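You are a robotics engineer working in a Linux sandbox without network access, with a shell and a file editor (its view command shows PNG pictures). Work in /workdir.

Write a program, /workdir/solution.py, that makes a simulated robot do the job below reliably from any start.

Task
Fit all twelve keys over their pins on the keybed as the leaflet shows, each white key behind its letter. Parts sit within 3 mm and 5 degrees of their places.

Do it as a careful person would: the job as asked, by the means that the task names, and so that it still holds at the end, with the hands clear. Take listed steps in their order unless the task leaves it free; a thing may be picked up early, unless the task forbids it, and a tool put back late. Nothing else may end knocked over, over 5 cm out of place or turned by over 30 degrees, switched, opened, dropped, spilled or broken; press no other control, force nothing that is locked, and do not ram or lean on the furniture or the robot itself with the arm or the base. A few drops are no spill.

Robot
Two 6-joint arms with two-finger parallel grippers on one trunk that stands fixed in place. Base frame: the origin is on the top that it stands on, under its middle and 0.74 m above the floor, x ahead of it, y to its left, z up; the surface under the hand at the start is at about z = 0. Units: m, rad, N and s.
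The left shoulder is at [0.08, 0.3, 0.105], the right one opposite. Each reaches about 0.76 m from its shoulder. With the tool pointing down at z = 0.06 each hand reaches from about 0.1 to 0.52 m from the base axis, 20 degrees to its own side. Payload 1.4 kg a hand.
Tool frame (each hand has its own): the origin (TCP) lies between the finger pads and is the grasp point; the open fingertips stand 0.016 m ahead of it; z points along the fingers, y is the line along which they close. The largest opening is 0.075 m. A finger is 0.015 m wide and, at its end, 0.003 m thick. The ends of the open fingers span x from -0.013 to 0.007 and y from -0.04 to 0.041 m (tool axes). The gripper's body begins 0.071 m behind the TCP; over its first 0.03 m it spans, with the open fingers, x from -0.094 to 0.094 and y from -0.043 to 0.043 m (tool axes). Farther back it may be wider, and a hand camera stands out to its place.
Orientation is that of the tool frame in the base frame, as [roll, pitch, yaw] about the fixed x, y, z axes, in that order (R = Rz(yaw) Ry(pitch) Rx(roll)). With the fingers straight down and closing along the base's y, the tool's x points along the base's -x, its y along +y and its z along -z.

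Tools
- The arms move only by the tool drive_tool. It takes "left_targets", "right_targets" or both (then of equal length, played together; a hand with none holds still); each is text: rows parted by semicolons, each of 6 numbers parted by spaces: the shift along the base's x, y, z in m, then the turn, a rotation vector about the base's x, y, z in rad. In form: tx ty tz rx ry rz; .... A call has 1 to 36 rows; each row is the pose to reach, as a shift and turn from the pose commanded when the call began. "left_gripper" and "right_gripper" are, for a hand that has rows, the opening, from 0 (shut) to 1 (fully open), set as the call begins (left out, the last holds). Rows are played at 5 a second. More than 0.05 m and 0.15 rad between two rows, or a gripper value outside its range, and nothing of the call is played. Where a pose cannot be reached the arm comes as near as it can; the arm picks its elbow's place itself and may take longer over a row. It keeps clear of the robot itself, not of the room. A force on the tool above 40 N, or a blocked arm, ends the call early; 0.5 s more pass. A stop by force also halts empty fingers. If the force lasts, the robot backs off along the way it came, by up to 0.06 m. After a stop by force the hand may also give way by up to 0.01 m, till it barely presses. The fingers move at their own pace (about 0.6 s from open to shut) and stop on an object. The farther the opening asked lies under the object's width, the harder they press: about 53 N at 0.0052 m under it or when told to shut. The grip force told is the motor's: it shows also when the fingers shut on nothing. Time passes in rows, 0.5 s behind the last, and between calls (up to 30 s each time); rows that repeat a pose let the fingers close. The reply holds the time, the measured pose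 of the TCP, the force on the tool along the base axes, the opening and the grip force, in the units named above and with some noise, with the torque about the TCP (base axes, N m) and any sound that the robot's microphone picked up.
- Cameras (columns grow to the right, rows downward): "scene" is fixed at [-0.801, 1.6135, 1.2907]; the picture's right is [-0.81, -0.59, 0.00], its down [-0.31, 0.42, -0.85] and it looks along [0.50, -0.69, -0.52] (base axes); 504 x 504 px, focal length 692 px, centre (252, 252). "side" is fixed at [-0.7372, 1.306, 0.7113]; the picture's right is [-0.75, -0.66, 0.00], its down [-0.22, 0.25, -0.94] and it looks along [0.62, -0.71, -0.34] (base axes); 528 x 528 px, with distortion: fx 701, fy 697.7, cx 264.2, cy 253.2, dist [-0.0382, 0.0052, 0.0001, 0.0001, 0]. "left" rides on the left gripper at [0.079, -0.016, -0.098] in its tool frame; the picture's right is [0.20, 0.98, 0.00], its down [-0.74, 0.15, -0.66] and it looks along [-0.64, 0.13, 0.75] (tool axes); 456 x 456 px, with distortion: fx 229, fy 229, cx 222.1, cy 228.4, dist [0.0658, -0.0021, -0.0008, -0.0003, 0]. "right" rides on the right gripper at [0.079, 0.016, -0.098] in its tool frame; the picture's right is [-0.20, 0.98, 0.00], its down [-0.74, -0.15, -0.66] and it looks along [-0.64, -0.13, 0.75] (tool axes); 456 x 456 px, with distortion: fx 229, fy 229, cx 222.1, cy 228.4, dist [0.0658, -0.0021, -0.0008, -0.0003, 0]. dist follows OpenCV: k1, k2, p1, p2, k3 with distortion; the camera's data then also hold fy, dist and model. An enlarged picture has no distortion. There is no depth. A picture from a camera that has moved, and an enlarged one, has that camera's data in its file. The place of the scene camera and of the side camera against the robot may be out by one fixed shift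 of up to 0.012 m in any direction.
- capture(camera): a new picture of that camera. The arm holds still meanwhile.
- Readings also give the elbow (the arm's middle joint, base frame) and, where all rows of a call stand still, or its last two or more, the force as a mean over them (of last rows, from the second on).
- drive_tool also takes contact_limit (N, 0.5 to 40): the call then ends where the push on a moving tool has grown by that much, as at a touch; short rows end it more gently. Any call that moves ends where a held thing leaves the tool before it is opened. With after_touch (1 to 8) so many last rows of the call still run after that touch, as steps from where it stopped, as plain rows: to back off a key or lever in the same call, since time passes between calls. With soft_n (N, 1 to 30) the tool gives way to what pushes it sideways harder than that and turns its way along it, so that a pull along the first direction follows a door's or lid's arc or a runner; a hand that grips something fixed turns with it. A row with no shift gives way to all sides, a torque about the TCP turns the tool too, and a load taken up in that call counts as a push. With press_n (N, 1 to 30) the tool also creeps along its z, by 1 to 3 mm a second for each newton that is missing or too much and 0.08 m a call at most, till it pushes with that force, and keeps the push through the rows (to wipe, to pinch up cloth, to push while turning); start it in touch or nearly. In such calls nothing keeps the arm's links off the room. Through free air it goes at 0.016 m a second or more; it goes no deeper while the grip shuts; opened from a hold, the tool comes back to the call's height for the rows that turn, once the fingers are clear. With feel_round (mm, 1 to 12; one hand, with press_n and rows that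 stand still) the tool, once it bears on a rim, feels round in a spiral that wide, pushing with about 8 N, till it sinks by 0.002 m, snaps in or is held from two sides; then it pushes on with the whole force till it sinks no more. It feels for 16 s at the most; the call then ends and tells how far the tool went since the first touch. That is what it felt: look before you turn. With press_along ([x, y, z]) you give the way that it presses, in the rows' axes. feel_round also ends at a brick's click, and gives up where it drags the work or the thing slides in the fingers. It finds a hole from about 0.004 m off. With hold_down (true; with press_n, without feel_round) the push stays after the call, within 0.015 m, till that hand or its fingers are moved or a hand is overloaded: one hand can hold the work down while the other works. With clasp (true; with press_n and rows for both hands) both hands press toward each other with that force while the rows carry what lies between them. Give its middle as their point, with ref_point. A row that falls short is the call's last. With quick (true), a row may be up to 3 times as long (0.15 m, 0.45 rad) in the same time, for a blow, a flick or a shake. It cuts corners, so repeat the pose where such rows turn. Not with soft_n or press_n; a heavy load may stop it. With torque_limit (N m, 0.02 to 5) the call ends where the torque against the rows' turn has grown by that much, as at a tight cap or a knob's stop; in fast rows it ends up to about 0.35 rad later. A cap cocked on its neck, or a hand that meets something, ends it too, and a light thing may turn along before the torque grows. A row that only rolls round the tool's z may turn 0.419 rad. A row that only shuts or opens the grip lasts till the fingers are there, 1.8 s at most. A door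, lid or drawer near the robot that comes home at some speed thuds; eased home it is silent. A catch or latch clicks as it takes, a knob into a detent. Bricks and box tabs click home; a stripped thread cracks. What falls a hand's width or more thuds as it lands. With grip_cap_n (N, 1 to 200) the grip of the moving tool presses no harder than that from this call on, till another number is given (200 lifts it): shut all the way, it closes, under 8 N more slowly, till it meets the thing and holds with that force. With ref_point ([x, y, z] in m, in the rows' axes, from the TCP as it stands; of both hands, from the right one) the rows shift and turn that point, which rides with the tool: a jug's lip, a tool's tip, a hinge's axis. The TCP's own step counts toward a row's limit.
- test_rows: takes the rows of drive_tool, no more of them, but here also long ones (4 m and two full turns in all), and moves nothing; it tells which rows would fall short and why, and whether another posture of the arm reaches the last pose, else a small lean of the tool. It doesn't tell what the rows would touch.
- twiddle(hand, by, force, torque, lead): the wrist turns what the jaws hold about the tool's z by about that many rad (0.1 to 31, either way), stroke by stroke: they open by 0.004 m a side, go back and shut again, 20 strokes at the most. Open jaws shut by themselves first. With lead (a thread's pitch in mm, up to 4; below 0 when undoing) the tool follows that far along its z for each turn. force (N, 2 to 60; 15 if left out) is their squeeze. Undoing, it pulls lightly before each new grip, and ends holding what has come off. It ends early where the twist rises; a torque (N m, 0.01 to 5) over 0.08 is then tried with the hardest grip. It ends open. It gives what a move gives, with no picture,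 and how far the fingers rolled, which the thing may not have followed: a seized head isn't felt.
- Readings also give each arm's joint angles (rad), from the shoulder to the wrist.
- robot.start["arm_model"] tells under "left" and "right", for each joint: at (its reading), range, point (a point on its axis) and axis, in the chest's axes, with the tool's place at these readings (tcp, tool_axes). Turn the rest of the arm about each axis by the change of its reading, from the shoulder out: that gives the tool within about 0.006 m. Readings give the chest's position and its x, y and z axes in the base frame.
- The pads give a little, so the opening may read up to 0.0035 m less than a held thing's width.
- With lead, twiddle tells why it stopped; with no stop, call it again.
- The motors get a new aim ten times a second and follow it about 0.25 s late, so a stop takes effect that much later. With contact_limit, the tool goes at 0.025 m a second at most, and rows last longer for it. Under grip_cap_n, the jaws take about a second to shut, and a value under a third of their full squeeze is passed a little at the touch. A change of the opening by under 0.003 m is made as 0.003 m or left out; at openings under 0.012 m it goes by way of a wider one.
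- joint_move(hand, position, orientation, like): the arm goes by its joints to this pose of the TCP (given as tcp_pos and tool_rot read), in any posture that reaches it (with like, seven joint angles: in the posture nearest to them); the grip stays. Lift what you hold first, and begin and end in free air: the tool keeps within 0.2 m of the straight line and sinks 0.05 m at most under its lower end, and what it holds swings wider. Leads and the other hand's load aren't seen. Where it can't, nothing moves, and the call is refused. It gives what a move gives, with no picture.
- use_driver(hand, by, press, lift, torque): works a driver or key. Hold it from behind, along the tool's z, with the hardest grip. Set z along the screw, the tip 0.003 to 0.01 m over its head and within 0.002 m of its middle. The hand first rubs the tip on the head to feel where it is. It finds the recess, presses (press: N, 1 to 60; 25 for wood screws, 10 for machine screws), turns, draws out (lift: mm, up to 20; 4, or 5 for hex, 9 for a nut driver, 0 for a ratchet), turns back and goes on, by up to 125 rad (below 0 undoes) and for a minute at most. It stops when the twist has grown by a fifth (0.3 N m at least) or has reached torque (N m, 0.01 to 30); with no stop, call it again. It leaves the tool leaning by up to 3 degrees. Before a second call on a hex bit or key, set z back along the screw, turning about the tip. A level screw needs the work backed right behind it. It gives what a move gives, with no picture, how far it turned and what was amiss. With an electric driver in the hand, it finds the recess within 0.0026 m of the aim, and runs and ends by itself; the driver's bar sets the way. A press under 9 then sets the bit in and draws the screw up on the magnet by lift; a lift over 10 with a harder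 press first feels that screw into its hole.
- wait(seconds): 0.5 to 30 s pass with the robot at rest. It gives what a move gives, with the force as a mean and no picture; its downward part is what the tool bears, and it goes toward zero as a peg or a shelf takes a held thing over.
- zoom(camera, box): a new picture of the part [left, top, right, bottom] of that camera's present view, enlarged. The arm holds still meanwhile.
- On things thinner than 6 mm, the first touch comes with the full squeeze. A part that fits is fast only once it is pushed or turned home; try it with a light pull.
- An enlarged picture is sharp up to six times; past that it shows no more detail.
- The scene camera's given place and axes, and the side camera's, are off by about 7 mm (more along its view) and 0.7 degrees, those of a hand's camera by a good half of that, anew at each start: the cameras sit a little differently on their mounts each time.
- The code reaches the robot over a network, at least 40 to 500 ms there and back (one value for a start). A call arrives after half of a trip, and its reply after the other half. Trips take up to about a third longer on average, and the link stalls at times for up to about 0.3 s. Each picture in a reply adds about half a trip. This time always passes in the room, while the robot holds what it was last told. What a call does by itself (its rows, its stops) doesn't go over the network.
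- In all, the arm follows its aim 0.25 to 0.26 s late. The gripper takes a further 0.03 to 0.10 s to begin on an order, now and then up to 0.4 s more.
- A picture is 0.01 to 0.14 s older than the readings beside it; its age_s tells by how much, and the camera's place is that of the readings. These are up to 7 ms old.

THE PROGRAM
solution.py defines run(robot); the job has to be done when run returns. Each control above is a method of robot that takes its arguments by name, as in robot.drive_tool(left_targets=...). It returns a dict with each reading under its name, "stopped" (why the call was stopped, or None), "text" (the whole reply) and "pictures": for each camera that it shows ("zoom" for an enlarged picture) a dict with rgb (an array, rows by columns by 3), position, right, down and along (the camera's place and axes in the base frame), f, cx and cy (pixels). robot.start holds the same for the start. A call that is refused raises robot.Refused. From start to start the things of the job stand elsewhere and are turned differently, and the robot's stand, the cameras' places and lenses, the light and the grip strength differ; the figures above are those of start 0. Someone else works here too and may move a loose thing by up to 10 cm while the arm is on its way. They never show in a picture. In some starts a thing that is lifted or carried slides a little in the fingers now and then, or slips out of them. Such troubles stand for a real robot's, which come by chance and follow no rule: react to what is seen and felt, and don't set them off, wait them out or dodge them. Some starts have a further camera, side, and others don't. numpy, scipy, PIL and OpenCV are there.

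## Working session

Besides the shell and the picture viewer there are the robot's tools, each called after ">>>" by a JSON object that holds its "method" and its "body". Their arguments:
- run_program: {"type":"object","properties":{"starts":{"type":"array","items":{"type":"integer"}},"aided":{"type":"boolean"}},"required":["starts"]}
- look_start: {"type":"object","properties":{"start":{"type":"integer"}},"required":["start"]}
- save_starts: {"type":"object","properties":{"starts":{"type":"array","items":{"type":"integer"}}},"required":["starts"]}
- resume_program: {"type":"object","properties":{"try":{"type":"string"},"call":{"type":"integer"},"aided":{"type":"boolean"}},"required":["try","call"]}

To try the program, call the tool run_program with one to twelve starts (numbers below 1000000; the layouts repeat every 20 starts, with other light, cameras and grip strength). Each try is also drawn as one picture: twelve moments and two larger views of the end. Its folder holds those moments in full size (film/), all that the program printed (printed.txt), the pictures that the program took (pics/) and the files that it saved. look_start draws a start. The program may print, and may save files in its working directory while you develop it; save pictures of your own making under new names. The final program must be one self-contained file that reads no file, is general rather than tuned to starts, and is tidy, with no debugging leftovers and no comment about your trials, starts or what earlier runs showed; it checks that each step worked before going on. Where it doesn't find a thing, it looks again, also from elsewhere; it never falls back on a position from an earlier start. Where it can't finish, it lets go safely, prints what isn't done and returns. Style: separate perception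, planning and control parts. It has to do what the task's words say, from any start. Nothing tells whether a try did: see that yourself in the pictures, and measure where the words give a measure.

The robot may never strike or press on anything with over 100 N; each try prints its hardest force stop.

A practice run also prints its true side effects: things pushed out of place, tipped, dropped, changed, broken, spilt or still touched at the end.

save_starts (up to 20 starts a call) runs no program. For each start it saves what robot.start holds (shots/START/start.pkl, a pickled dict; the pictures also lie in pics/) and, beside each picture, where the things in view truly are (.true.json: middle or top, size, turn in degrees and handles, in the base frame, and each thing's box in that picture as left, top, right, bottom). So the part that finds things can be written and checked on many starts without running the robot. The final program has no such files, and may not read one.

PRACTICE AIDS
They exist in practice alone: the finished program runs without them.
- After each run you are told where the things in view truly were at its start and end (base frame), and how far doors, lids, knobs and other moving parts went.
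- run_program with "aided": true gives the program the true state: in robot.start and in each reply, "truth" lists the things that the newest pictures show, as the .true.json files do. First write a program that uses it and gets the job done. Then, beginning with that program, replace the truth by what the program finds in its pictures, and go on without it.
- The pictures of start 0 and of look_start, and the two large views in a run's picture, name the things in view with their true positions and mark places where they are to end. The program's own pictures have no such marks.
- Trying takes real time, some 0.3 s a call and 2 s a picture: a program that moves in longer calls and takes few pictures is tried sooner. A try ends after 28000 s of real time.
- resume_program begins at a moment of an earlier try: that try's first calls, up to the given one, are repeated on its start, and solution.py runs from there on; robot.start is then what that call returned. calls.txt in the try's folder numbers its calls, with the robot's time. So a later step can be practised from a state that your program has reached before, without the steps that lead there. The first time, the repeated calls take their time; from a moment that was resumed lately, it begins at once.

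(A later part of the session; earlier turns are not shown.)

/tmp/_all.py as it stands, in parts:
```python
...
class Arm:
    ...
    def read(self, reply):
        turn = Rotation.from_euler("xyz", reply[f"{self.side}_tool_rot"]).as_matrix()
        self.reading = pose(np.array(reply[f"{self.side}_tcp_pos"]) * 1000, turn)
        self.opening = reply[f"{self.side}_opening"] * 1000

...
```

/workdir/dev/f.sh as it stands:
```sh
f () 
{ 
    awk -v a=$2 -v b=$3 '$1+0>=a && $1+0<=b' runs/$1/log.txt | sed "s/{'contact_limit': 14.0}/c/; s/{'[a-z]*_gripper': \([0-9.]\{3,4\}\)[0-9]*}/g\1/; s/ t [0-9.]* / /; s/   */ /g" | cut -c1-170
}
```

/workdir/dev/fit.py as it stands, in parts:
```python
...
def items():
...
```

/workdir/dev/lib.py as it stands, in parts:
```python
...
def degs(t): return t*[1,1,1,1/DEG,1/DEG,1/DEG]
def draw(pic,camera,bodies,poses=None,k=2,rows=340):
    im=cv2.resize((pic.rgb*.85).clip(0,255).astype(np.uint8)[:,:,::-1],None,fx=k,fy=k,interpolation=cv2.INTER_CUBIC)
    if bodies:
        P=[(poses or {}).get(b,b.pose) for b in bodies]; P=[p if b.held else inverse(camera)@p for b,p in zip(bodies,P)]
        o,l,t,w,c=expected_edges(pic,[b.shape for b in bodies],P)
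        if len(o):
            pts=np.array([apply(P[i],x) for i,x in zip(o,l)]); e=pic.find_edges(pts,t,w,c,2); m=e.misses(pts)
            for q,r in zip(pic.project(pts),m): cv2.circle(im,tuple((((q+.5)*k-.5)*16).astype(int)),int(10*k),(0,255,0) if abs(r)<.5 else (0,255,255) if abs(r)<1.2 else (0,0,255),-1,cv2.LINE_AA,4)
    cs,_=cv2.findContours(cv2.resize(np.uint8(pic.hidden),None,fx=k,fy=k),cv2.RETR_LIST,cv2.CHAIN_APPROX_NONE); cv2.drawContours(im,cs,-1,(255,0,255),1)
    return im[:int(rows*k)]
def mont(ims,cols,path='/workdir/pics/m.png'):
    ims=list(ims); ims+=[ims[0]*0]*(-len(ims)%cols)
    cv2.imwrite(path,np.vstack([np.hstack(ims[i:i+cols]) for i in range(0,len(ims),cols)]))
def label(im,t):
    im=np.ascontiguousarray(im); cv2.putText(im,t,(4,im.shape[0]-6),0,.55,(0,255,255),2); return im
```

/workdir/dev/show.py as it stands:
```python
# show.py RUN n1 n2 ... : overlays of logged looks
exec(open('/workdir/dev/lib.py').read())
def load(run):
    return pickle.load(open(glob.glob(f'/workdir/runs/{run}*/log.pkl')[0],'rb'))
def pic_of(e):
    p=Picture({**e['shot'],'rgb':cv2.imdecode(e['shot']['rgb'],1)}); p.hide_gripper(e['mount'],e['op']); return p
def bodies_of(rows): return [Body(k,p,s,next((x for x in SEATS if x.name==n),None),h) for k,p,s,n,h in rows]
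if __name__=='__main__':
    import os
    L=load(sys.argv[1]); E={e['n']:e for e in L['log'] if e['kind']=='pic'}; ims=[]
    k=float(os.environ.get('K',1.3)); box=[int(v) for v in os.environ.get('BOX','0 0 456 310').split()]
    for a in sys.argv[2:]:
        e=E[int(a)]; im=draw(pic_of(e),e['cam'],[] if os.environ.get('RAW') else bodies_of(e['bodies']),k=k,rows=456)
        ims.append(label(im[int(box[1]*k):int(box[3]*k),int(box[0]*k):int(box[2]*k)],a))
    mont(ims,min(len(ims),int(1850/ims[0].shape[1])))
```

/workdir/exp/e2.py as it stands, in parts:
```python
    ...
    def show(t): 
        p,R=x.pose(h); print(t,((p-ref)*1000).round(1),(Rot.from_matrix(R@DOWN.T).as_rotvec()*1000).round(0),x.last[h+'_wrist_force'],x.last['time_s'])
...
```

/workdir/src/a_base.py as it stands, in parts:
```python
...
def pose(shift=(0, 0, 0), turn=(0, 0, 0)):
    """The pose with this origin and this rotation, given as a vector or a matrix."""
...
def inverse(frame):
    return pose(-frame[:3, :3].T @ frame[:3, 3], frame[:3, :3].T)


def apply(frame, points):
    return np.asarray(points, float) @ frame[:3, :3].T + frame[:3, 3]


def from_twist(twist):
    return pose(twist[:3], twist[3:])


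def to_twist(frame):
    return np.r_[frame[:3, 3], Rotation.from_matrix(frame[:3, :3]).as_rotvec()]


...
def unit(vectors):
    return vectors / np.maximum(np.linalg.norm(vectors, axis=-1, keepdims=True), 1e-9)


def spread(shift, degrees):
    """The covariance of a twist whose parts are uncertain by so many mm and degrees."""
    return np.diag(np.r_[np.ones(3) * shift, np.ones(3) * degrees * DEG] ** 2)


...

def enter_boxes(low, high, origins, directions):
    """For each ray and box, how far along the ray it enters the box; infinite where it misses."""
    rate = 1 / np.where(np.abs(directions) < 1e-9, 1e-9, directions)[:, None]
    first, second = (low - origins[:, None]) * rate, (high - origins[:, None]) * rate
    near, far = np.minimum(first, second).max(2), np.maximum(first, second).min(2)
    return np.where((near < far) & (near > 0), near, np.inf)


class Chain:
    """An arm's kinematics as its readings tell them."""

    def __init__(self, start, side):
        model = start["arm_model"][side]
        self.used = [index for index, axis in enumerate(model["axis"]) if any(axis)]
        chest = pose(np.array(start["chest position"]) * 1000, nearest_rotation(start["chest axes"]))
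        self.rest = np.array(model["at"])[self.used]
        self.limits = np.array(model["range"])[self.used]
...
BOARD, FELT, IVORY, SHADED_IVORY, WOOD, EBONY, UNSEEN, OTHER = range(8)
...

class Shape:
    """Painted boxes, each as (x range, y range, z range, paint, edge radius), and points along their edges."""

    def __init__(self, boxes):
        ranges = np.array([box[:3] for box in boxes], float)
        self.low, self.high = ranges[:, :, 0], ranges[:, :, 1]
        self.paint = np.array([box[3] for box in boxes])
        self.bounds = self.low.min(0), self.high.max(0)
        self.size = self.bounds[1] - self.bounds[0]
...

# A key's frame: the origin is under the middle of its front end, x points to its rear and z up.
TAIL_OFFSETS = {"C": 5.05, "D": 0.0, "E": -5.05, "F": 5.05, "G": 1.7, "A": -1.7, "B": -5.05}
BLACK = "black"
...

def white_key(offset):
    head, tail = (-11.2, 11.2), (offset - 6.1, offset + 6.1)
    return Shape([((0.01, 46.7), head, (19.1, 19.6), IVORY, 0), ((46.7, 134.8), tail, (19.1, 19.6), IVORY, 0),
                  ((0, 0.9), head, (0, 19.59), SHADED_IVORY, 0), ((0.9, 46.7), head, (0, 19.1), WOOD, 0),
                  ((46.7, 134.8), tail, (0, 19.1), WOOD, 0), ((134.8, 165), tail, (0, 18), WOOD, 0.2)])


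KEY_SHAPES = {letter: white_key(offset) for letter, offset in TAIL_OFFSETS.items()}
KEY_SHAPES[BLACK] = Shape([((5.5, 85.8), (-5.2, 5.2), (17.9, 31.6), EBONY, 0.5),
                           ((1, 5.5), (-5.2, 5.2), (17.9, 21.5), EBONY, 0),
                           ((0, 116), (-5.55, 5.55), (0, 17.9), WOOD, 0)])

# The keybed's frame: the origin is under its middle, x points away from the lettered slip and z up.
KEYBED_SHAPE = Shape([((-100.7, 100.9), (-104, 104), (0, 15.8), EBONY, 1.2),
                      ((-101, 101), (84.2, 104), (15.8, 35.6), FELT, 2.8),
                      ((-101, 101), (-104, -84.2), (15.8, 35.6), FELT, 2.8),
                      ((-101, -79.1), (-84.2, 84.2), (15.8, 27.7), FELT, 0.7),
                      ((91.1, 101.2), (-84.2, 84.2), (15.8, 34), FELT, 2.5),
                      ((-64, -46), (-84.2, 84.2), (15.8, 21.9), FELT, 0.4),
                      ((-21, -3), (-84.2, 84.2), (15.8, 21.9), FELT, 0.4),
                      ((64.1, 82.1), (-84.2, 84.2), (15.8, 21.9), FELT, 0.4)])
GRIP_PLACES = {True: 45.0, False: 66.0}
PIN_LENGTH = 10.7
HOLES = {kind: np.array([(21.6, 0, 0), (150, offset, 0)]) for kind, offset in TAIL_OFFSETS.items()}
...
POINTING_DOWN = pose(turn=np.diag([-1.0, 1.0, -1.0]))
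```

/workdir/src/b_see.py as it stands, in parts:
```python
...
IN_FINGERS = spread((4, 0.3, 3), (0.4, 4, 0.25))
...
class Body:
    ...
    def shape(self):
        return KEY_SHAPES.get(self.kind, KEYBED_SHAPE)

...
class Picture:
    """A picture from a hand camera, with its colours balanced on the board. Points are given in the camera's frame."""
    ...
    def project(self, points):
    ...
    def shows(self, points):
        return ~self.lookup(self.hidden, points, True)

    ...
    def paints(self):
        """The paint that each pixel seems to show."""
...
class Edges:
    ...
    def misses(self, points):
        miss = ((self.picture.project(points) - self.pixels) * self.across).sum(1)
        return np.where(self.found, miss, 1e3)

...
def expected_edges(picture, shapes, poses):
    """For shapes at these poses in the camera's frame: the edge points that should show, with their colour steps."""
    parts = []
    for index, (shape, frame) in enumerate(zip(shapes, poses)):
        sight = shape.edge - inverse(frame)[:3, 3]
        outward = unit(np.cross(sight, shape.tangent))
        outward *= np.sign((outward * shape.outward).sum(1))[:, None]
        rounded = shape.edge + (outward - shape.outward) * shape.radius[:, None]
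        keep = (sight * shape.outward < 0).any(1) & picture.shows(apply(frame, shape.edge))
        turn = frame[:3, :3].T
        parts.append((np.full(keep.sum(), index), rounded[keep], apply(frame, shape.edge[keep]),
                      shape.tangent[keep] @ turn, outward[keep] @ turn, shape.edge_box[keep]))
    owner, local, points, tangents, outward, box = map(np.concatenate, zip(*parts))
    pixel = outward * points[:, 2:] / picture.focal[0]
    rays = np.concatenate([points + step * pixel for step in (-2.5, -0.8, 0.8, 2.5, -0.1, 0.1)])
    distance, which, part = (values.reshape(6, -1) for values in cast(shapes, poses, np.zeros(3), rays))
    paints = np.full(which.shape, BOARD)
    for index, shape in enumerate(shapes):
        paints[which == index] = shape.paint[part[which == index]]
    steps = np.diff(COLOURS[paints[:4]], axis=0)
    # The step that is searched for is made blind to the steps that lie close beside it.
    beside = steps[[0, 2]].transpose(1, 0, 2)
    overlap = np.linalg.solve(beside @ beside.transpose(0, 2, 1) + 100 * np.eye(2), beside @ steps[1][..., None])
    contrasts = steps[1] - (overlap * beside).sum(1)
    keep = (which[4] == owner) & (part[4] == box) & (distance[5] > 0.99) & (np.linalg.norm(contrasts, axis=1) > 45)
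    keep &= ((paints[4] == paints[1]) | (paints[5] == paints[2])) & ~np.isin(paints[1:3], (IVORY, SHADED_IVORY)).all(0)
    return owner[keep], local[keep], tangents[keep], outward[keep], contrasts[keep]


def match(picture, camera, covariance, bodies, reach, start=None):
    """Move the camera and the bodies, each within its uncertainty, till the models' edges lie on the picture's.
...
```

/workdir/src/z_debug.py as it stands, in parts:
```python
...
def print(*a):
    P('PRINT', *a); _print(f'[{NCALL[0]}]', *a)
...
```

View /workdir/pics/m.png

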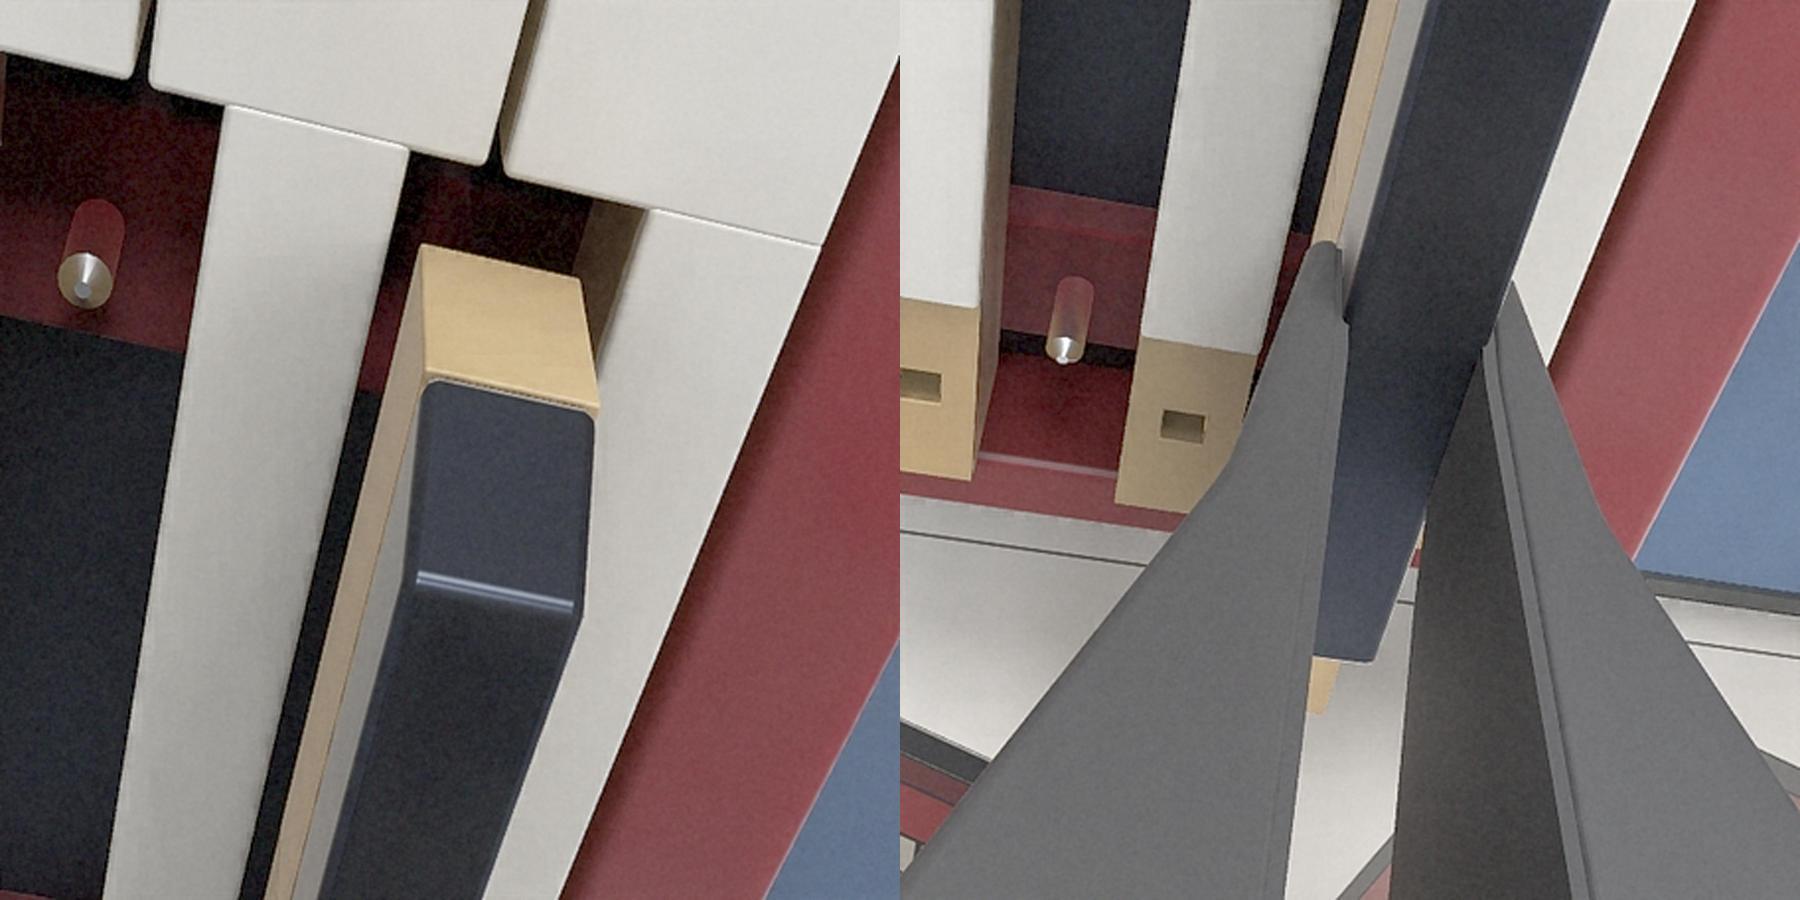

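```bash
cd /workdir; cat dev/fit.py; python - <<'EOF'
import json,glob
t=json.load(open(glob.glob('/workdir/shots/1/pics/*left*.true.json')[0]))
print(json.dumps(t)[:900])
EOF
cat start0/pics/000_scene.json | head -c 600; ls start0/pics
```

```text
# joint fit of box faces + radii + bleed over logged pictures
exec(open('dev/t3.py').read().split("if __name__")[0]); exec(open('dev/show.py').read().split("if __name__")[0].split('\n',2)[2])
def items():
    for d in pickle.load(open('dev/gt.pkl','rb'))[::2]:
        p=Picture(d['pic']); p.hide_gripper(d['M'],d['op']); B=truth(d['y0'])
        for b in B[1:]: b.slack=spread((.4,.4,.05),(.03,.03,.2))
        yield p,d['cam'],B
    for r in sys.argv[1:]:
        for e in load(r)['log']:
            if e['kind']=='pic' and e['bodies']:
                B=bodies_of(e['bodies'])
                for b in B:
                    if b.seat: b.pose=B[0].pose@b.seat.pose
                yield pic_of(e),e['cam'],B
cls=lambda b:0 if b.kind=='keybed' else 1 if b.kind==BLACK else 2
SH=[KEYBED_SHAPE,KEY_SHAPES[BLACK],KEY_SHAPES['D']]; off=np.cumsum([0]+[7*len(s.low) for s in SH]); N=off[-1]+1
H=np.zeros((N,N)); g=np.zeros(N); rs=[]; SEAT=[]
for p,cam,B in items():
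    m=match(p,cam,spread(3,1),B,5)
    if m.evidence.get(B[0],0)>40 and m.support[B[0]]<.6: continue
    good=[i for i,b in enumerate(B) if m.evidence.get(b,0)>20 and m.support[b]>.7]
    P=[m.poses[b] if b.held else inverse(m.camera)@m.poses[b] for b in B]
    o,l,t,w,c=expected_edges(p,[b.shape for b in B],P); k=np.isin(o,good); o,l,t,w,c=o[k],l[k],t[k],w[k],c[k]
    if len(o)<50: continue
    PP=np.array(P)[o]; pts=(PP[:,:3,:3]@l[...,None])[...,0]+PP[:,:3,3]; e=p.find_edges(pts,t,w,c,2); r,J=e.equations(pts,.6); ms=e.misses(pts); wt=e.found/(1+(ms/.6)**2)
    A=np.zeros((len(r),6+6*len(B))); S=np.zeros((len(r),N)); I=np.zeros((A.shape[1],)*2); I[:6,:6]=np.linalg.inv(spread(10,5)); dr=np.zeros(len(I))
    for i,b in enumerate(B):
        s=o==i; I[6*i+6:6*i+12,6*i+6:6*i+12]=np.linalg.inv(b.slack); dr[6*i+6:6*i+12]=to_twist(inverse(b.pose)@m.poses[b])
        if not s.any(): continue
        A[s,:6]=0 if b.held else -J[s]; Jl=J[s]@adjoint(P[i]); A[s,6*i+6:6*i+12]=Jl; sh=b.shape
        for row,x,jl,tt,ww in zip(np.nonzero(s)[0],l[s],Jl,t[s]@P[i][:3,:3],w[s]@P[i][:3,:3]):
            dd=np.linalg.norm(sh.edge+(ww-sh.outward)*sh.radius[:,None]-x,axis=1)+(abs(sh.tangent@tt)<.9); q=dd.argmin(); base=off[cls(b)]+7*sh.edge_box[q]
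            for ax in range(3):
                if sh.outward[q,ax]: S[row,base+2*ax+int(sh.outward[q,ax]>0)]=jl[ax]
            S[row,base+6]=jl[:3]@(ww-sh.outward[q])
    lum=np.diff(p.sample(e.pixels[:,None]+np.array([-2,2])[:,None]*e.across[:,None]).mean(2),axis=1)[:,0]; base=p.sample(e.pixels[:,None]).mean(2)[:,0]
    S[:,-1]=-wt*np.clip(lum/(base+10),-1.5,1.5)
    Ni=np.linalg.inv(A.T@A+I); SA=S.T@A
    H+=S.T@S-SA@Ni@SA.T; g+=S.T@r-SA@Ni@(A.T@r+I@dr); rs+=list(ms[e.found])
pr=np.full(N,1/.25**2); pr[-1]=1
for c in range(3):
    for b in range(len(SH[c].low)):
        if SH[c].low[b,2]==0: pr[off[c]+7*b+4]=1e4
x=-np.linalg.solve(H+np.diag(pr),g); sd=np.sqrt(np.diag(np.linalg.inv(H+np.diag(pr))))
print('rms',np.std(rs),np.median(np.abs(rs)),'bleed',x[-1])
for c in range(3):
    for b in range(len(SH[c].low)):
        i=off[c]+7*b; v=np.r_[np.c_[SH[c].low[b],SH[c].high[b]].ravel(),SH[c].radius[SH[c].edge_box==b][0]]
        print(c,b,' '.join('%7.2f%s'%(a+d,'(%+.1f)'%d if s<.15 else '  ?   ') for a,d,s in zip(v,x[i:i+7],sd[i:i+7])))
{"time_s": 0.0, "things": [{"name": "white piano key", "centre": [0.385, 0.318, 0.022], "size": [0.022, 0.165, 0.02], "yaw": -180.0, "tilt": 0, "foot_top_z": [0.012, 0.032], "box": [142, 129, 362, 192]}, {"name": "white piano key", "centre": [0.33, -0.178, 0.022], "size": [0.022, 0.165, 0.02], "yaw": 0.0, "tilt": 0, "foot_top_z": [0.012, 0.032]}, {"name": "white piano key", "centre": [0.22, 0.318, 0.022], "size": [0.022, 0.165, 0.02], "yaw": -180.0, "tilt": 0, "foot_top_z": [0.012, 0.032]}, {"name": "white piano key", "centre": [0.44, -0.178, 0.022], "size": [0.022, 0.165, 0.02], "yaw": 0.0, "tilt": 0, "foot_top_z": [0.012, 0.032]}, {"name": "white piano key", "centre": [0.495, 0.318, 0.022], "size": [0.022, 0.165, 0.02], "yaw": -180.0, "tilt":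 0, "foot_top_z": [0.012, 0.032], "box": [148, 239, 279, 279]}, {"name": "white piano key", "centre": [0.33, 0.318, 0.022], "size": [0.022, 0.165,
{"position": [-0.801, 1.6135, 1.2907], "right": [-0.8062, -0.5917, 0.0], "down": [-0.3103, 0.4227, -0.8515], "along": [0.5038, -0.6864, -0.5244], "f": 692.4, "cx": 252.0, "cy": 252.0, "age_s": 0.07}000_left.json
000_left.png
000_right.json
000_right.png
000_scene.json
000_scene.png
000_side.json
000_side.png
```

```bash
cd /workdir; cp -r src /tmp/src_bak1; python - <<'EOF'
import re
s=open('src/a_base.py').read()
a=s.index('def enter_boxes'); b=s.index('class Chain:')
s=s[:a]+'''def enter_blocks(normals, offsets, origins, directions):
    """For each ray and each block of six faces, how far along the ray it enters; infinite where it misses."""
    normals = normals.transpose(1, 2, 0)
    rates = directions @ normals
    meets = (offsets.T[:, None] - origins @ normals) / np.where(rates == 0, 1e-9, rates)
    near, far = np.where(rates < 0, meets, -np.inf).max(0), np.where(rates < 0, np.inf, meets).min(0)
    return np.where((near < far) & (near > 0), near, np.inf)


'''+s[b:]
a=s.index('class Shape:'); b=s.index("# A key's frame")
s=s[:a]+'''class Block:
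    """A painted box with rounded edges. Its top may be set in from its front, its rear and its sides."""

    def __init__(self, x, y, z, paint, radius=0.0, taper=(0, 0, 0)):
        self.paint, self.radius = paint, radius
        self.corners = np.array(list(product(x, y, z)), float).reshape(2, 2, 2, 3)
        self.corners[:, :, 1, :2] += np.array(list(product((taper[0], -taper[1]), (taper[2], -taper[2])))).reshape(2, 2, 2)
        faces = np.array([self.corners.take(end, axis) for axis, end in product(range(3), range(2))])
        normals = unit(np.cross(faces[:, 0, 1] - faces[:, 0, 0], faces[:, 1, 0] - faces[:, 0, 0]))
        self.normals = normals * np.array([1, -1, -1, 1, 1, -1])[:, None]
        self.offsets = (self.normals * faces[:, 0, 0]).sum(1)

    def edges(self):
        """Points along the edges, each with its edge's direction and the normals of the two faces that meet there."""
        for axis, ends in product(range(3), product(range(2), repeat=2)):
            start, end = np.moveaxis(self.corners, axis, 2)[ends]
            normals = self.normals[2 * np.delete(range(3), axis) + ends]
            length = np.linalg.norm(end - start)
            count = round(length / np.clip(length / 8, 2.0, 4.0))
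            for index in range(count):
                yield start + (end - start) * (index + 0.5) / count, unit(end - start), normals


class Shape:
    def __init__(self, blocks):
        self.corners = np.concatenate([block.corners.reshape(8, 3) for block in blocks])
        self.bounds = self.corners.min(0), self.corners.max(0)
        self.size = self.bounds[1] - self.bounds[0]
        self.centre = np.mean(self.bounds, 0)
        self.hull = Block(*np.transpose(self.bounds), OTHER)
        self.normals, self.offsets, self.paint, self.radius = (
            np.array([getattr(block, name) for block in blocks]) for name in ("normals", "offsets", "paint", "radius"))
        edges = [(*edge, index) for index, block in enumerate(blocks) for edge in block.edges()]
        self.edge, self.tangent, self.edge_normals, self.edge_block = map(np.array, zip(*edges))

    def cast(self, origins, directions):
        """How far along each ray the shape is met, and at which block."""
        distance, block = np.full(len(directions), np.inf), np.zeros(len(directions), int)
        near = np.isfinite(enter_blocks(self.hull.normals[None], self.hull.offsets[None], origins, directions)[:, 0])
        entries = enter_blocks(self.normals, self.offsets, origins[near], directions[near])
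        distance[near], block[near] = entries.min(1), entries.argmin(1)
        return distance, block


'''+s[b:]
a=s.index('def white_key'); b=s.index("GRIP_PLACES =")
s=s[:a]+'''def white_key(offset):
    head, tail = (-11.2, 11.2), (offset - 6.1, offset + 6.1)
    return Shape([Block((0.01, 46.7), head, (19.1, 19.6), IVORY), Block((46.7, 134.8), tail, (19.1, 19.6), IVORY),
                  Block((0, 0.9), head, (0, 19.59), SHADED_IVORY), Block((0.9, 46.7), head, (0, 19.1), WOOD),
                  Block((46.7, 134.8), tail, (0, 19.1), WOOD), Block((134.8, 165), tail, (0, 18), WOOD, 0.2)])


KEY_SHAPES = {letter: white_key(offset) for letter, offset in TAIL_OFFSETS.items()}
KEY_SHAPES[BLACK] = Shape([Block((0.2, 86), (-5.5, 5.5), (17.9, 31.6), EBONY, 0.5, taper=(6, 0, 0.8)),
                           Block((0, 116), (-5.55, 5.55), (0, 17.9), WOOD)])

# The keybed's frame: the origin is under its middle, x points away from the lettered slip and z up.
KEYBED_SHAPE = Shape([Block((-100.7, 100.9), (-104, 104), (0, 15.8), EBONY, 1.2),
                      Block((-101, 101), (84.2, 104), (15.8, 35.6), FELT, 2.8),
                      Block((-101, 101), (-104, -84.2), (15.8, 35.6), FELT, 2.8),
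                      Block((-101, -79.1), (-84.2, 84.2), (15.8, 27.7), FELT, 0.7),
                      Block((91.1, 101.2), (-84.2, 84.2), (15.8, 34), FELT, 2.5),
                      Block((-64, -46), (-84.2, 84.2), (15.8, 21.9), FELT, 0.4),
                      Block((-21, -3), (-84.2, 84.2), (15.8, 21.9), FELT, 0.4),
                      Block((64.1, 82.1), (-84.2, 84.2), (15.8, 21.9), FELT, 0.4)])
'''+s[b:]
open('src/a_base.py','w').write(s)
s=open('src/b_see.py').read()
old=s[s.index("        sight = shape.edge - inverse(frame)[:3, 3]"):s.index("        turn = frame[:3, :3].T\n")]
new='''        sight = shape.edge - inverse(frame)[:3, 3]
        corner = shape.edge_normals.sum(1) / (1 + shape.edge_normals.prod(1).sum(1, keepdims=True))
        outward = unit(np.cross(sight, shape.tangent))
        outward *= np.sign((outward * corner).sum(1))[:, None]
        rounded = shape.edge + (outward - corner) * shape.radius[shape.edge_block, None]
        keep = ((sight[:, None] * shape.edge_normals).sum(2) < 0).any(1) & picture.shows(apply(frame, shape.edge))
'''
s=s.replace(old,new).replace('shape.edge_box[keep]','shape.edge_block[keep]')
open('src/b_see.py','w').write(s)
EOF
cat > dev/t10.py <<'EOF'
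exec(open('dev/show.py').read().split("if __name__")[0])
from scipy.optimize import least_squares
b=Block((0,10),(0,5),(0,3),0,0,(1,0,1)); print(b.normals,b.offsets)
Z=pickle.load(open('runs/011_start2/z.pkl','rb')); L=load('010_start2'); e=[x for x in L['log'] if x['kind']=='pic' and x['n']==256][0]
held=[b for b in bodies_of(e['bodies']) if b.held][0]
P=[Picture(z) for z in Z[:2]]; k=900/456
def pr(i,F,x): return (P[i].project(apply(F,np.array(x,float)))+.5)*k
def line(i,F,a,b,q):
    A,B=pr(i,F,a),pr(i,F,b); n=unit((B-A)[::-1]*(1,-1)); return [(np.array(q)-A)@n]
def res(v):
    F=held.pose@from_twist(v[:6]*[1,1,1,.01,.01,.01]); w,fx,rx,H,hw=v[6:]; W=5.55
    r=[pr(0,F,(0,W,0))*0]
    s=SG
    r=[pr(0,F,(0,s*W,0))-(422,244),pr(0,F,(0,-s*W,0))-(581,280),pr(0,F,(0,s*W,hw))-(427,374),pr(0,F,(0,-s*W,hw))-(600,407),
       pr(0,F,(fx,s*w,H))-(413,577),pr(0,F,(fx,-s*w,H))-(584,610),
       line(0,F,(0,s*W,0),(50,s*W,0),(263,900)),line(0,F,(0,s*W,hw),(50,s*W,hw),(293,900)),line(0,F,(0,s*w,H),(50,s*w,H),(325,900)),line(0,F,(0,-s*w,H),(50,-s*w,H),(481,900)),
       pr(1,F,(rx,-s*w,H))-(472,661),pr(1,F,(116,-s*W,hw))-(422,713),[(H-31.6)*10,(hw-17.9)*10]]
    return np.concatenate(r)
for SG in (1,-1):
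    o=least_squares(res,np.r_[np.zeros(6),4.7,6,86,31.6,17.9]); print(SG,o.cost,o.x,o.fun)
    F=held.pose@from_twist(o.x[:6]*[1,1,1,.01,.01,.01]); print(degs(to_twist(inverse(POINTING_DOWN)@e['mount']@F)))
e=[x for x in L['log'] if x['kind']=='pic' and x['n']==250][0]
print('prior at pick',degs(to_twist(inverse(POINTING_DOWN)@e['mount']@[b for b in bodies_of(e['prior']) if b.held][0].pose)))
EOF
python dev/t10.py
```

```text
[[-0.95  0.    0.32]
 [ 1.   -0.   -0.  ]
 [-0.   -0.95  0.32]
 [-0.    0.95  0.32]
 [ 0.    0.   -1.  ]
 [-0.   -0.    1.  ]] [ 0.   10.    0.    4.74  0.    3.  ]
1 35073.62797799313 [  32.52    4.27  -61.09 -126.41  -34.58  -45.89 -189.5    22.83  198.71   26.     12.95] [  19.94   72.07 -148.81   18.07  132.42  -16.28  -43.39  -64.86    1.66    0.49   17.77    9.33   11.79  -72.56   -0.14  -15.1     9.11    3.4   -63.63  -49.18  -56.01  -49.55]
[-32.28   3.66 -92.78 -74.31 -12.15 -20.44]
-1 9.40921179815182 [ 2.63  0.35 -3.05 -0.52 -1.44 -0.36  5.19  5.61 85.43 31.58 17.95] [-0.49  0.36 -1.05  0.1  -0.48 -2.48  1.42  2.15  0.32 -0.3   0.44  0.56 -1.18  1.24  0.06  0.47  0.11  0.04  0.36 -0.24 -0.15  0.47]
[-52.64   0.08 -30.73  -0.61   8.26  -0.28]
prior at pick [-52.61   0.   -31.37   0.     7.61   0.  ]
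```

```bash
cd /workdir; python - <<'EOF'
s=open('src/a_base.py').read()
s=s.replace("Block((0.2, 86), (-5.5, 5.5), (17.9, 31.6), EBONY, 0.5, taper=(6, 0, 0.8))","Block((0.2, 85.6), (-5.5, 5.5), (17.9, 31.6), EBONY, 0.6, taper=(5.5, 0, 0.3))")
open('src/a_base.py','w').write(s)
s=open('src/b_see.py').read()
s=s.replace('''        turn = frame[:3, :3].T
        parts.append((np.full(keep.sum(), index), rounded[keep], apply(frame, shape.edge[keep]),
                      shape.tangent[keep] @ turn, outward[keep] @ turn, shape.edge_block[keep]))
    owner, local, points, tangents, outward, box = map(np.concatenate, zip(*parts))
''','''        grazing = (np.abs(shape.tangent[:, 0]) > 0.9) & (np.abs(unit(sight)[:, 1]) < 0.4)
        turn = frame[:3, :3].T
        parts.append((np.full(keep.sum(), index), rounded[keep], apply(frame, shape.edge[keep]),
                      shape.tangent[keep] @ turn, outward[keep] @ turn, shape.edge_block[keep], grazing[keep]))
    owner, local, points, tangents, outward, box, grazing = map(np.concatenate, zip(*parts))
''')
s=s.replace('''    return owner[keep], local[keep], tangents[keep], outward[keep], contrasts[keep]
''','''    # At a grazing angle, the side of a black key mirrors its surroundings.
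    keep &= ~(grazing & (which[1] == which[2]) & (np.sort(paints[1:3], axis=0).T == (WOOD, EBONY)).all(1))
    return owner[keep], local[keep], tangents[keep], outward[keep], contrasts[keep]
''')
open('src/b_see.py','w').write(s)
EOF
cat > dev/t11.py <<'EOF'
# picture-only estimate of held keys against the estimate at the pick
exec(open('dev/show.py').read().split("if __name__")[0])
for r in sys.argv[2:]:
    ref=None
    for e in load(r)['log']:
        if e['kind']!='pic': continue
        B=bodies_of(e['prior']); H=[b for b in B if b.held]
        if not H: ref=None; continue
        h=H[0]
        if sys.argv[1]=='b' and h.kind!=BLACK: continue
        if ref is None: ref=h.pose; print(r,h.kind,'pick',degs(to_twist(inverse(POINTING_DOWN)@e['mount']@ref)))
        h.pose=ref; h.slack=IN_FINGERS; t=time.time(); p=pic_of(e); m=match(p,e['cam'],spread(1.5,.4),B,5)
        print(' ',e['n'],degs(to_twist(inverse(ref)@m.poses[h])),apply(m.poses[h],HOLES[h.kind])@ref[:3,:3]-apply(ref,HOLES[h.kind])@ref[:3,:3] if 0 else '',m.evidence[h],'%.2f'%m.support[h],'ke %.2f'%m.support[B[0]],'%.1fs'%(time.time()-t))
EOF
python dev/t11.py b 010_start2 010_start3
```

```text
010_start2 black pick [-52.61   0.   -31.37   0.     7.61   0.  ]
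  250 [-0.72 -0.09  1.97 -0.35  0.9  -0.04]  66 0.67 ke 0.51 0.3s
  252 [-0.64 -0.    1.85 -0.32  0.88 -0.05]  63 0.75 ke 0.82 0.2s
  254 [-0.75 -0.02  2.07 -0.3   1.03 -0.05]  65 0.71 ke 0.91 0.2s
  256 [-0.69  0.01  1.98 -0.3   0.89 -0.04]  63 0.75 ke 0.92 0.2s
  258 [-0.57  0.2   1.83 -0.14  0.98 -0.05]  60 0.64 ke 0.56 0.3s
010_start3 black pick [-51.77   0.   -32.16  -0.     7.73  -0.  ]
  221 [-1.05 -0.12 -1.05 -0.1   1.34  0.13]  67 0.74 ke 0.48 0.3s
  223 [-1.08 -0.1  -0.88 -0.1   1.44  0.14]  65 0.76 ke 0.89 0.3s
  225 [-0.81 -0.   -1.23 -0.08  1.26  0.17]  62 0.82 ke 0.92 0.3s
  227 [-1.03  0.05 -1.06 -0.01  1.3   0.12]  56 0.75 ke 0.81 0.3s
  229 [-1.79 -0.09 -0.44  0.02  1.38  0.07]  52 0.67 ke 0.81 0.3s
```

```bash
cd /workdir; cat > dev/t12.py <<'EOF'
exec(open('dev/show.py').read().split("if __name__")[0])
ims=[]
for r,n in [('010_start2',250),('010_start2',256),('010_start2',258),('010_start3',223),('010_start3',229)]:
    E=[e for e in load(r)['log'] if e['kind']=='pic']; e=[x for x in E if x['n']==n][0]
    first=[x for x in E if any(b[4] and b[0]==BLACK for b in x['prior'])][0]
    B=bodies_of(e['prior']); h=[b for b in B if b.held][0]; h.pose=[b for b in first['prior'] if b[4]][0][1]; h.slack=eval(sys.argv[1]); p=pic_of(e)
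    m=match(p,e['cam'],spread(1.5,.4),B,5); print(degs(to_twist(inverse(h.pose)@m.poses[h])),m.support[h])
    im=draw(p,m.camera,B,m.poses,k=5,rows=456); ims.append(label(im[5*85:5*285,5*200:5*272],str(n)))
mont(ims,5)
EOF
sed -i 's/int(10\*k),(0,255,0)/int(10*min(k,3.5)),(0,255,0)/' dev/lib.py; python dev/t12.py 'spread((.7,.3,.7),(.4,.6,.25))'
```

```text
[-0.06  0.01  0.27 -0.37 -0.14 -0.08] 0.7682926829268293
[-0.05  0.14  0.37 -0.38 -0.09 -0.08] 0.8552631578947368
[ 0.04  0.34  0.4  -0.27  0.11 -0.07] 0.5740740740740741
[-0.94 -0.19 -0.47  0.04  0.07  0.03] 0.7236842105263158
[-0.66 -0.13 -0.38  0.06 -0.14 -0.03] 0.5192307692307693
```

View /workdir/pics/m.png

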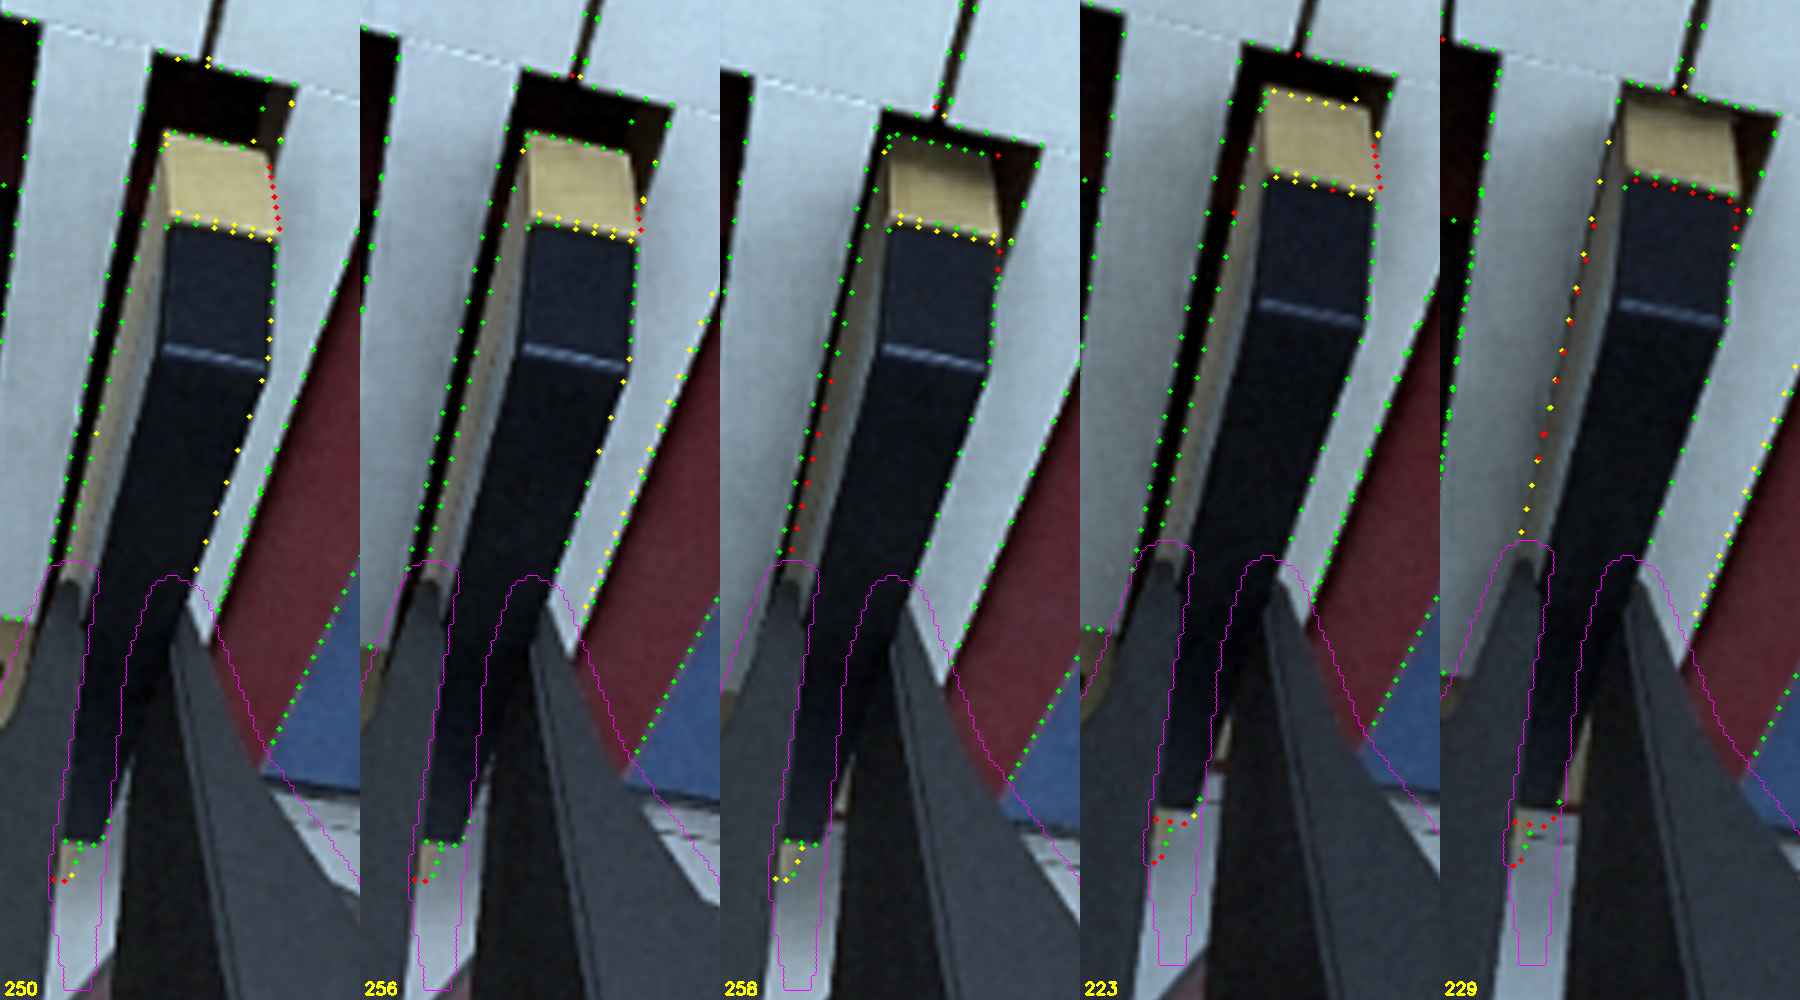

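```bash
cd /workdir; cat > dev/t13.py <<'EOF'
exec(open('dev/show.py').read().split("if __name__")[0])
for r in ['010_start2','010_start3','010_start0']:
    E=[e for e in load(r)['log'] if e['kind']=='pic']
    for side in ('left','right'):
        out=[]
        for e in [e for e in E if e['side']==side][::12]:
            rgb=cv2.imdecode(e['shot']['rgb'],1).astype(float); b=rgb[(rgb[...,2]>1.4*rgb[...,0])&(rgb[...,2]>60)]
            out.append('%d:%s f%s'%(len(b)//1000,np.median(b,0).astype(int),rgb[400:440,60:100].mean((0,1)).astype(int)))
        print(r,side,' '.join(out[:6]))
Z=pickle.load(open('runs/011_start2/z.pkl','rb'))
print(np.array(Z[0]['rgb'])[40:60,380:420].mean((0,1)),np.array(Z[2]['rgb'])[90:95,275:285].mean((0,1)), {k:v for k,v in Z[0].items() if k!='rgb'})
EOF
python dev/t13.py; source dev/f.sh; f 010_start3 212 221
```

```text
010_start2 left 61:[ 68  87 117] f[201 207 219] 34:[ 65  83 111] f[142 113 111] 59:[ 65  84 112] f[162 165 172] 26:[50 65 87] f[153 149 144] 30:[47 61 83] f[109  87  85]
010_start2 right 73:[ 66  90 130] f[117 113 116] 76:[ 64  87 125] f[114 106 111] 13:[ 66  88 126] f[137 147 165] 11:[ 67  89 128] f[142 153 171] 33:[ 59  80 116] f[138 147 166]
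010_start3 left 59:[ 61  77 104] f[153 154 165] 33:[56 70 95] f[101  78  78] 17:[57 71 96] f[153 146 143] 14:[52 66 89] f[132 122 120] 97:[ 57  73 100] f[135 137 144] 31:[56 71 96] f[90 70 70]
010_start3 right 74:[ 75  97 132] f[92 86 84] 13:[ 70  89 120] f[112 116 123] 76:[ 68  88 119] f[80 76 77]
010_start0 left 55:[ 79 105 140] f[182 191 198] 37:[ 67  89 119] f[159 151 150] 63:[ 85 114 152] f[169 176 181] 91:[ 76 101 134] f[172 182 190] 19:[ 67  89 118] f[144 135 130] 17:[ 68  90 120] f[141 132 128]
010_start0 right 82:[ 95 125 164] f[101  99  94] 86:[ 77 103 136] f[77 69 61]
[188.45 186.54 178.83] [180.04 177.   169.56] {'position': array([0.31, 0.11, 0.18]), 'right': array([-0.22,  0.97, -0.06]), 'down': array([0.63, 0.19, 0.75]), 'along': array([ 0.74,  0.13, -0.66]), 'f': 922.0, 'cx': 168.7, 'cy': 587.2, 'age_s': 0.111}
 212 look r 1.7s (-0.5 0.1 -0.1 -0.1 -0.2 -0.0) ke:84/0.92 B:119/0.91 
 212 holes off (-0.41 -0.10 -0.44) (-0.41 -0.05 -0.27)
 212 FILL C sharp
 213 drive r 19 (-81.3 -322.8 55.1 1.1 9.1 -2.0) F (0 1 -0) op 18.3 
 213 PICK left black(272 294 16) (48 0 38)
 214 drive l 21 (-39.6 -21.9 -66.1 -7.9 -5.1 -88.2) g0.42 F (2 0 0) op 32.4 
 215 look l 1.9s (0.5 2.0 0.8 0.0 -0.1 -0.0) ke:106/0.76 bl:158/0.92 
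 216 drive l 6 (1.7 -1.1 -21.3 -0.2 0.1 -0.2) c F (1 -0 0) op 32.4 
 217 look l 1.1s (0.5 0.7 -0.3 -0.0 0.1 0.0) ke:23/0.75 bl:159/0.91 
 218 drive l 4 (0.0 0.0 0.0 0.0 0.0 0.0) g0.0 F (1 1 0) op 10.2 
 218 INSERT left C sharp
 219 drive l 7 (-0.2 0.4 42.2 0.1 0.0 0.1) F (0 -1 -1) op 10.2 
 220 drive l 25 (130.2 -172.9 11.4 1.4 -1.9 90.1) F (1 -0 0) op 10.2 
 221 look l 12.8s (1.3 1.5 0.9 -0.5 -0.0 -0.0) ke:121/0.50 *bl:89/0.79 hand (-53.3 -0.1 -33.5 -0.1 8.5 0.1)
 221 ALIGN left (357 134 45) (356 134 51) 1.5
 221 holes off (-0.72 0.22 6.32) (-0.73 -0.18 5.71)
```

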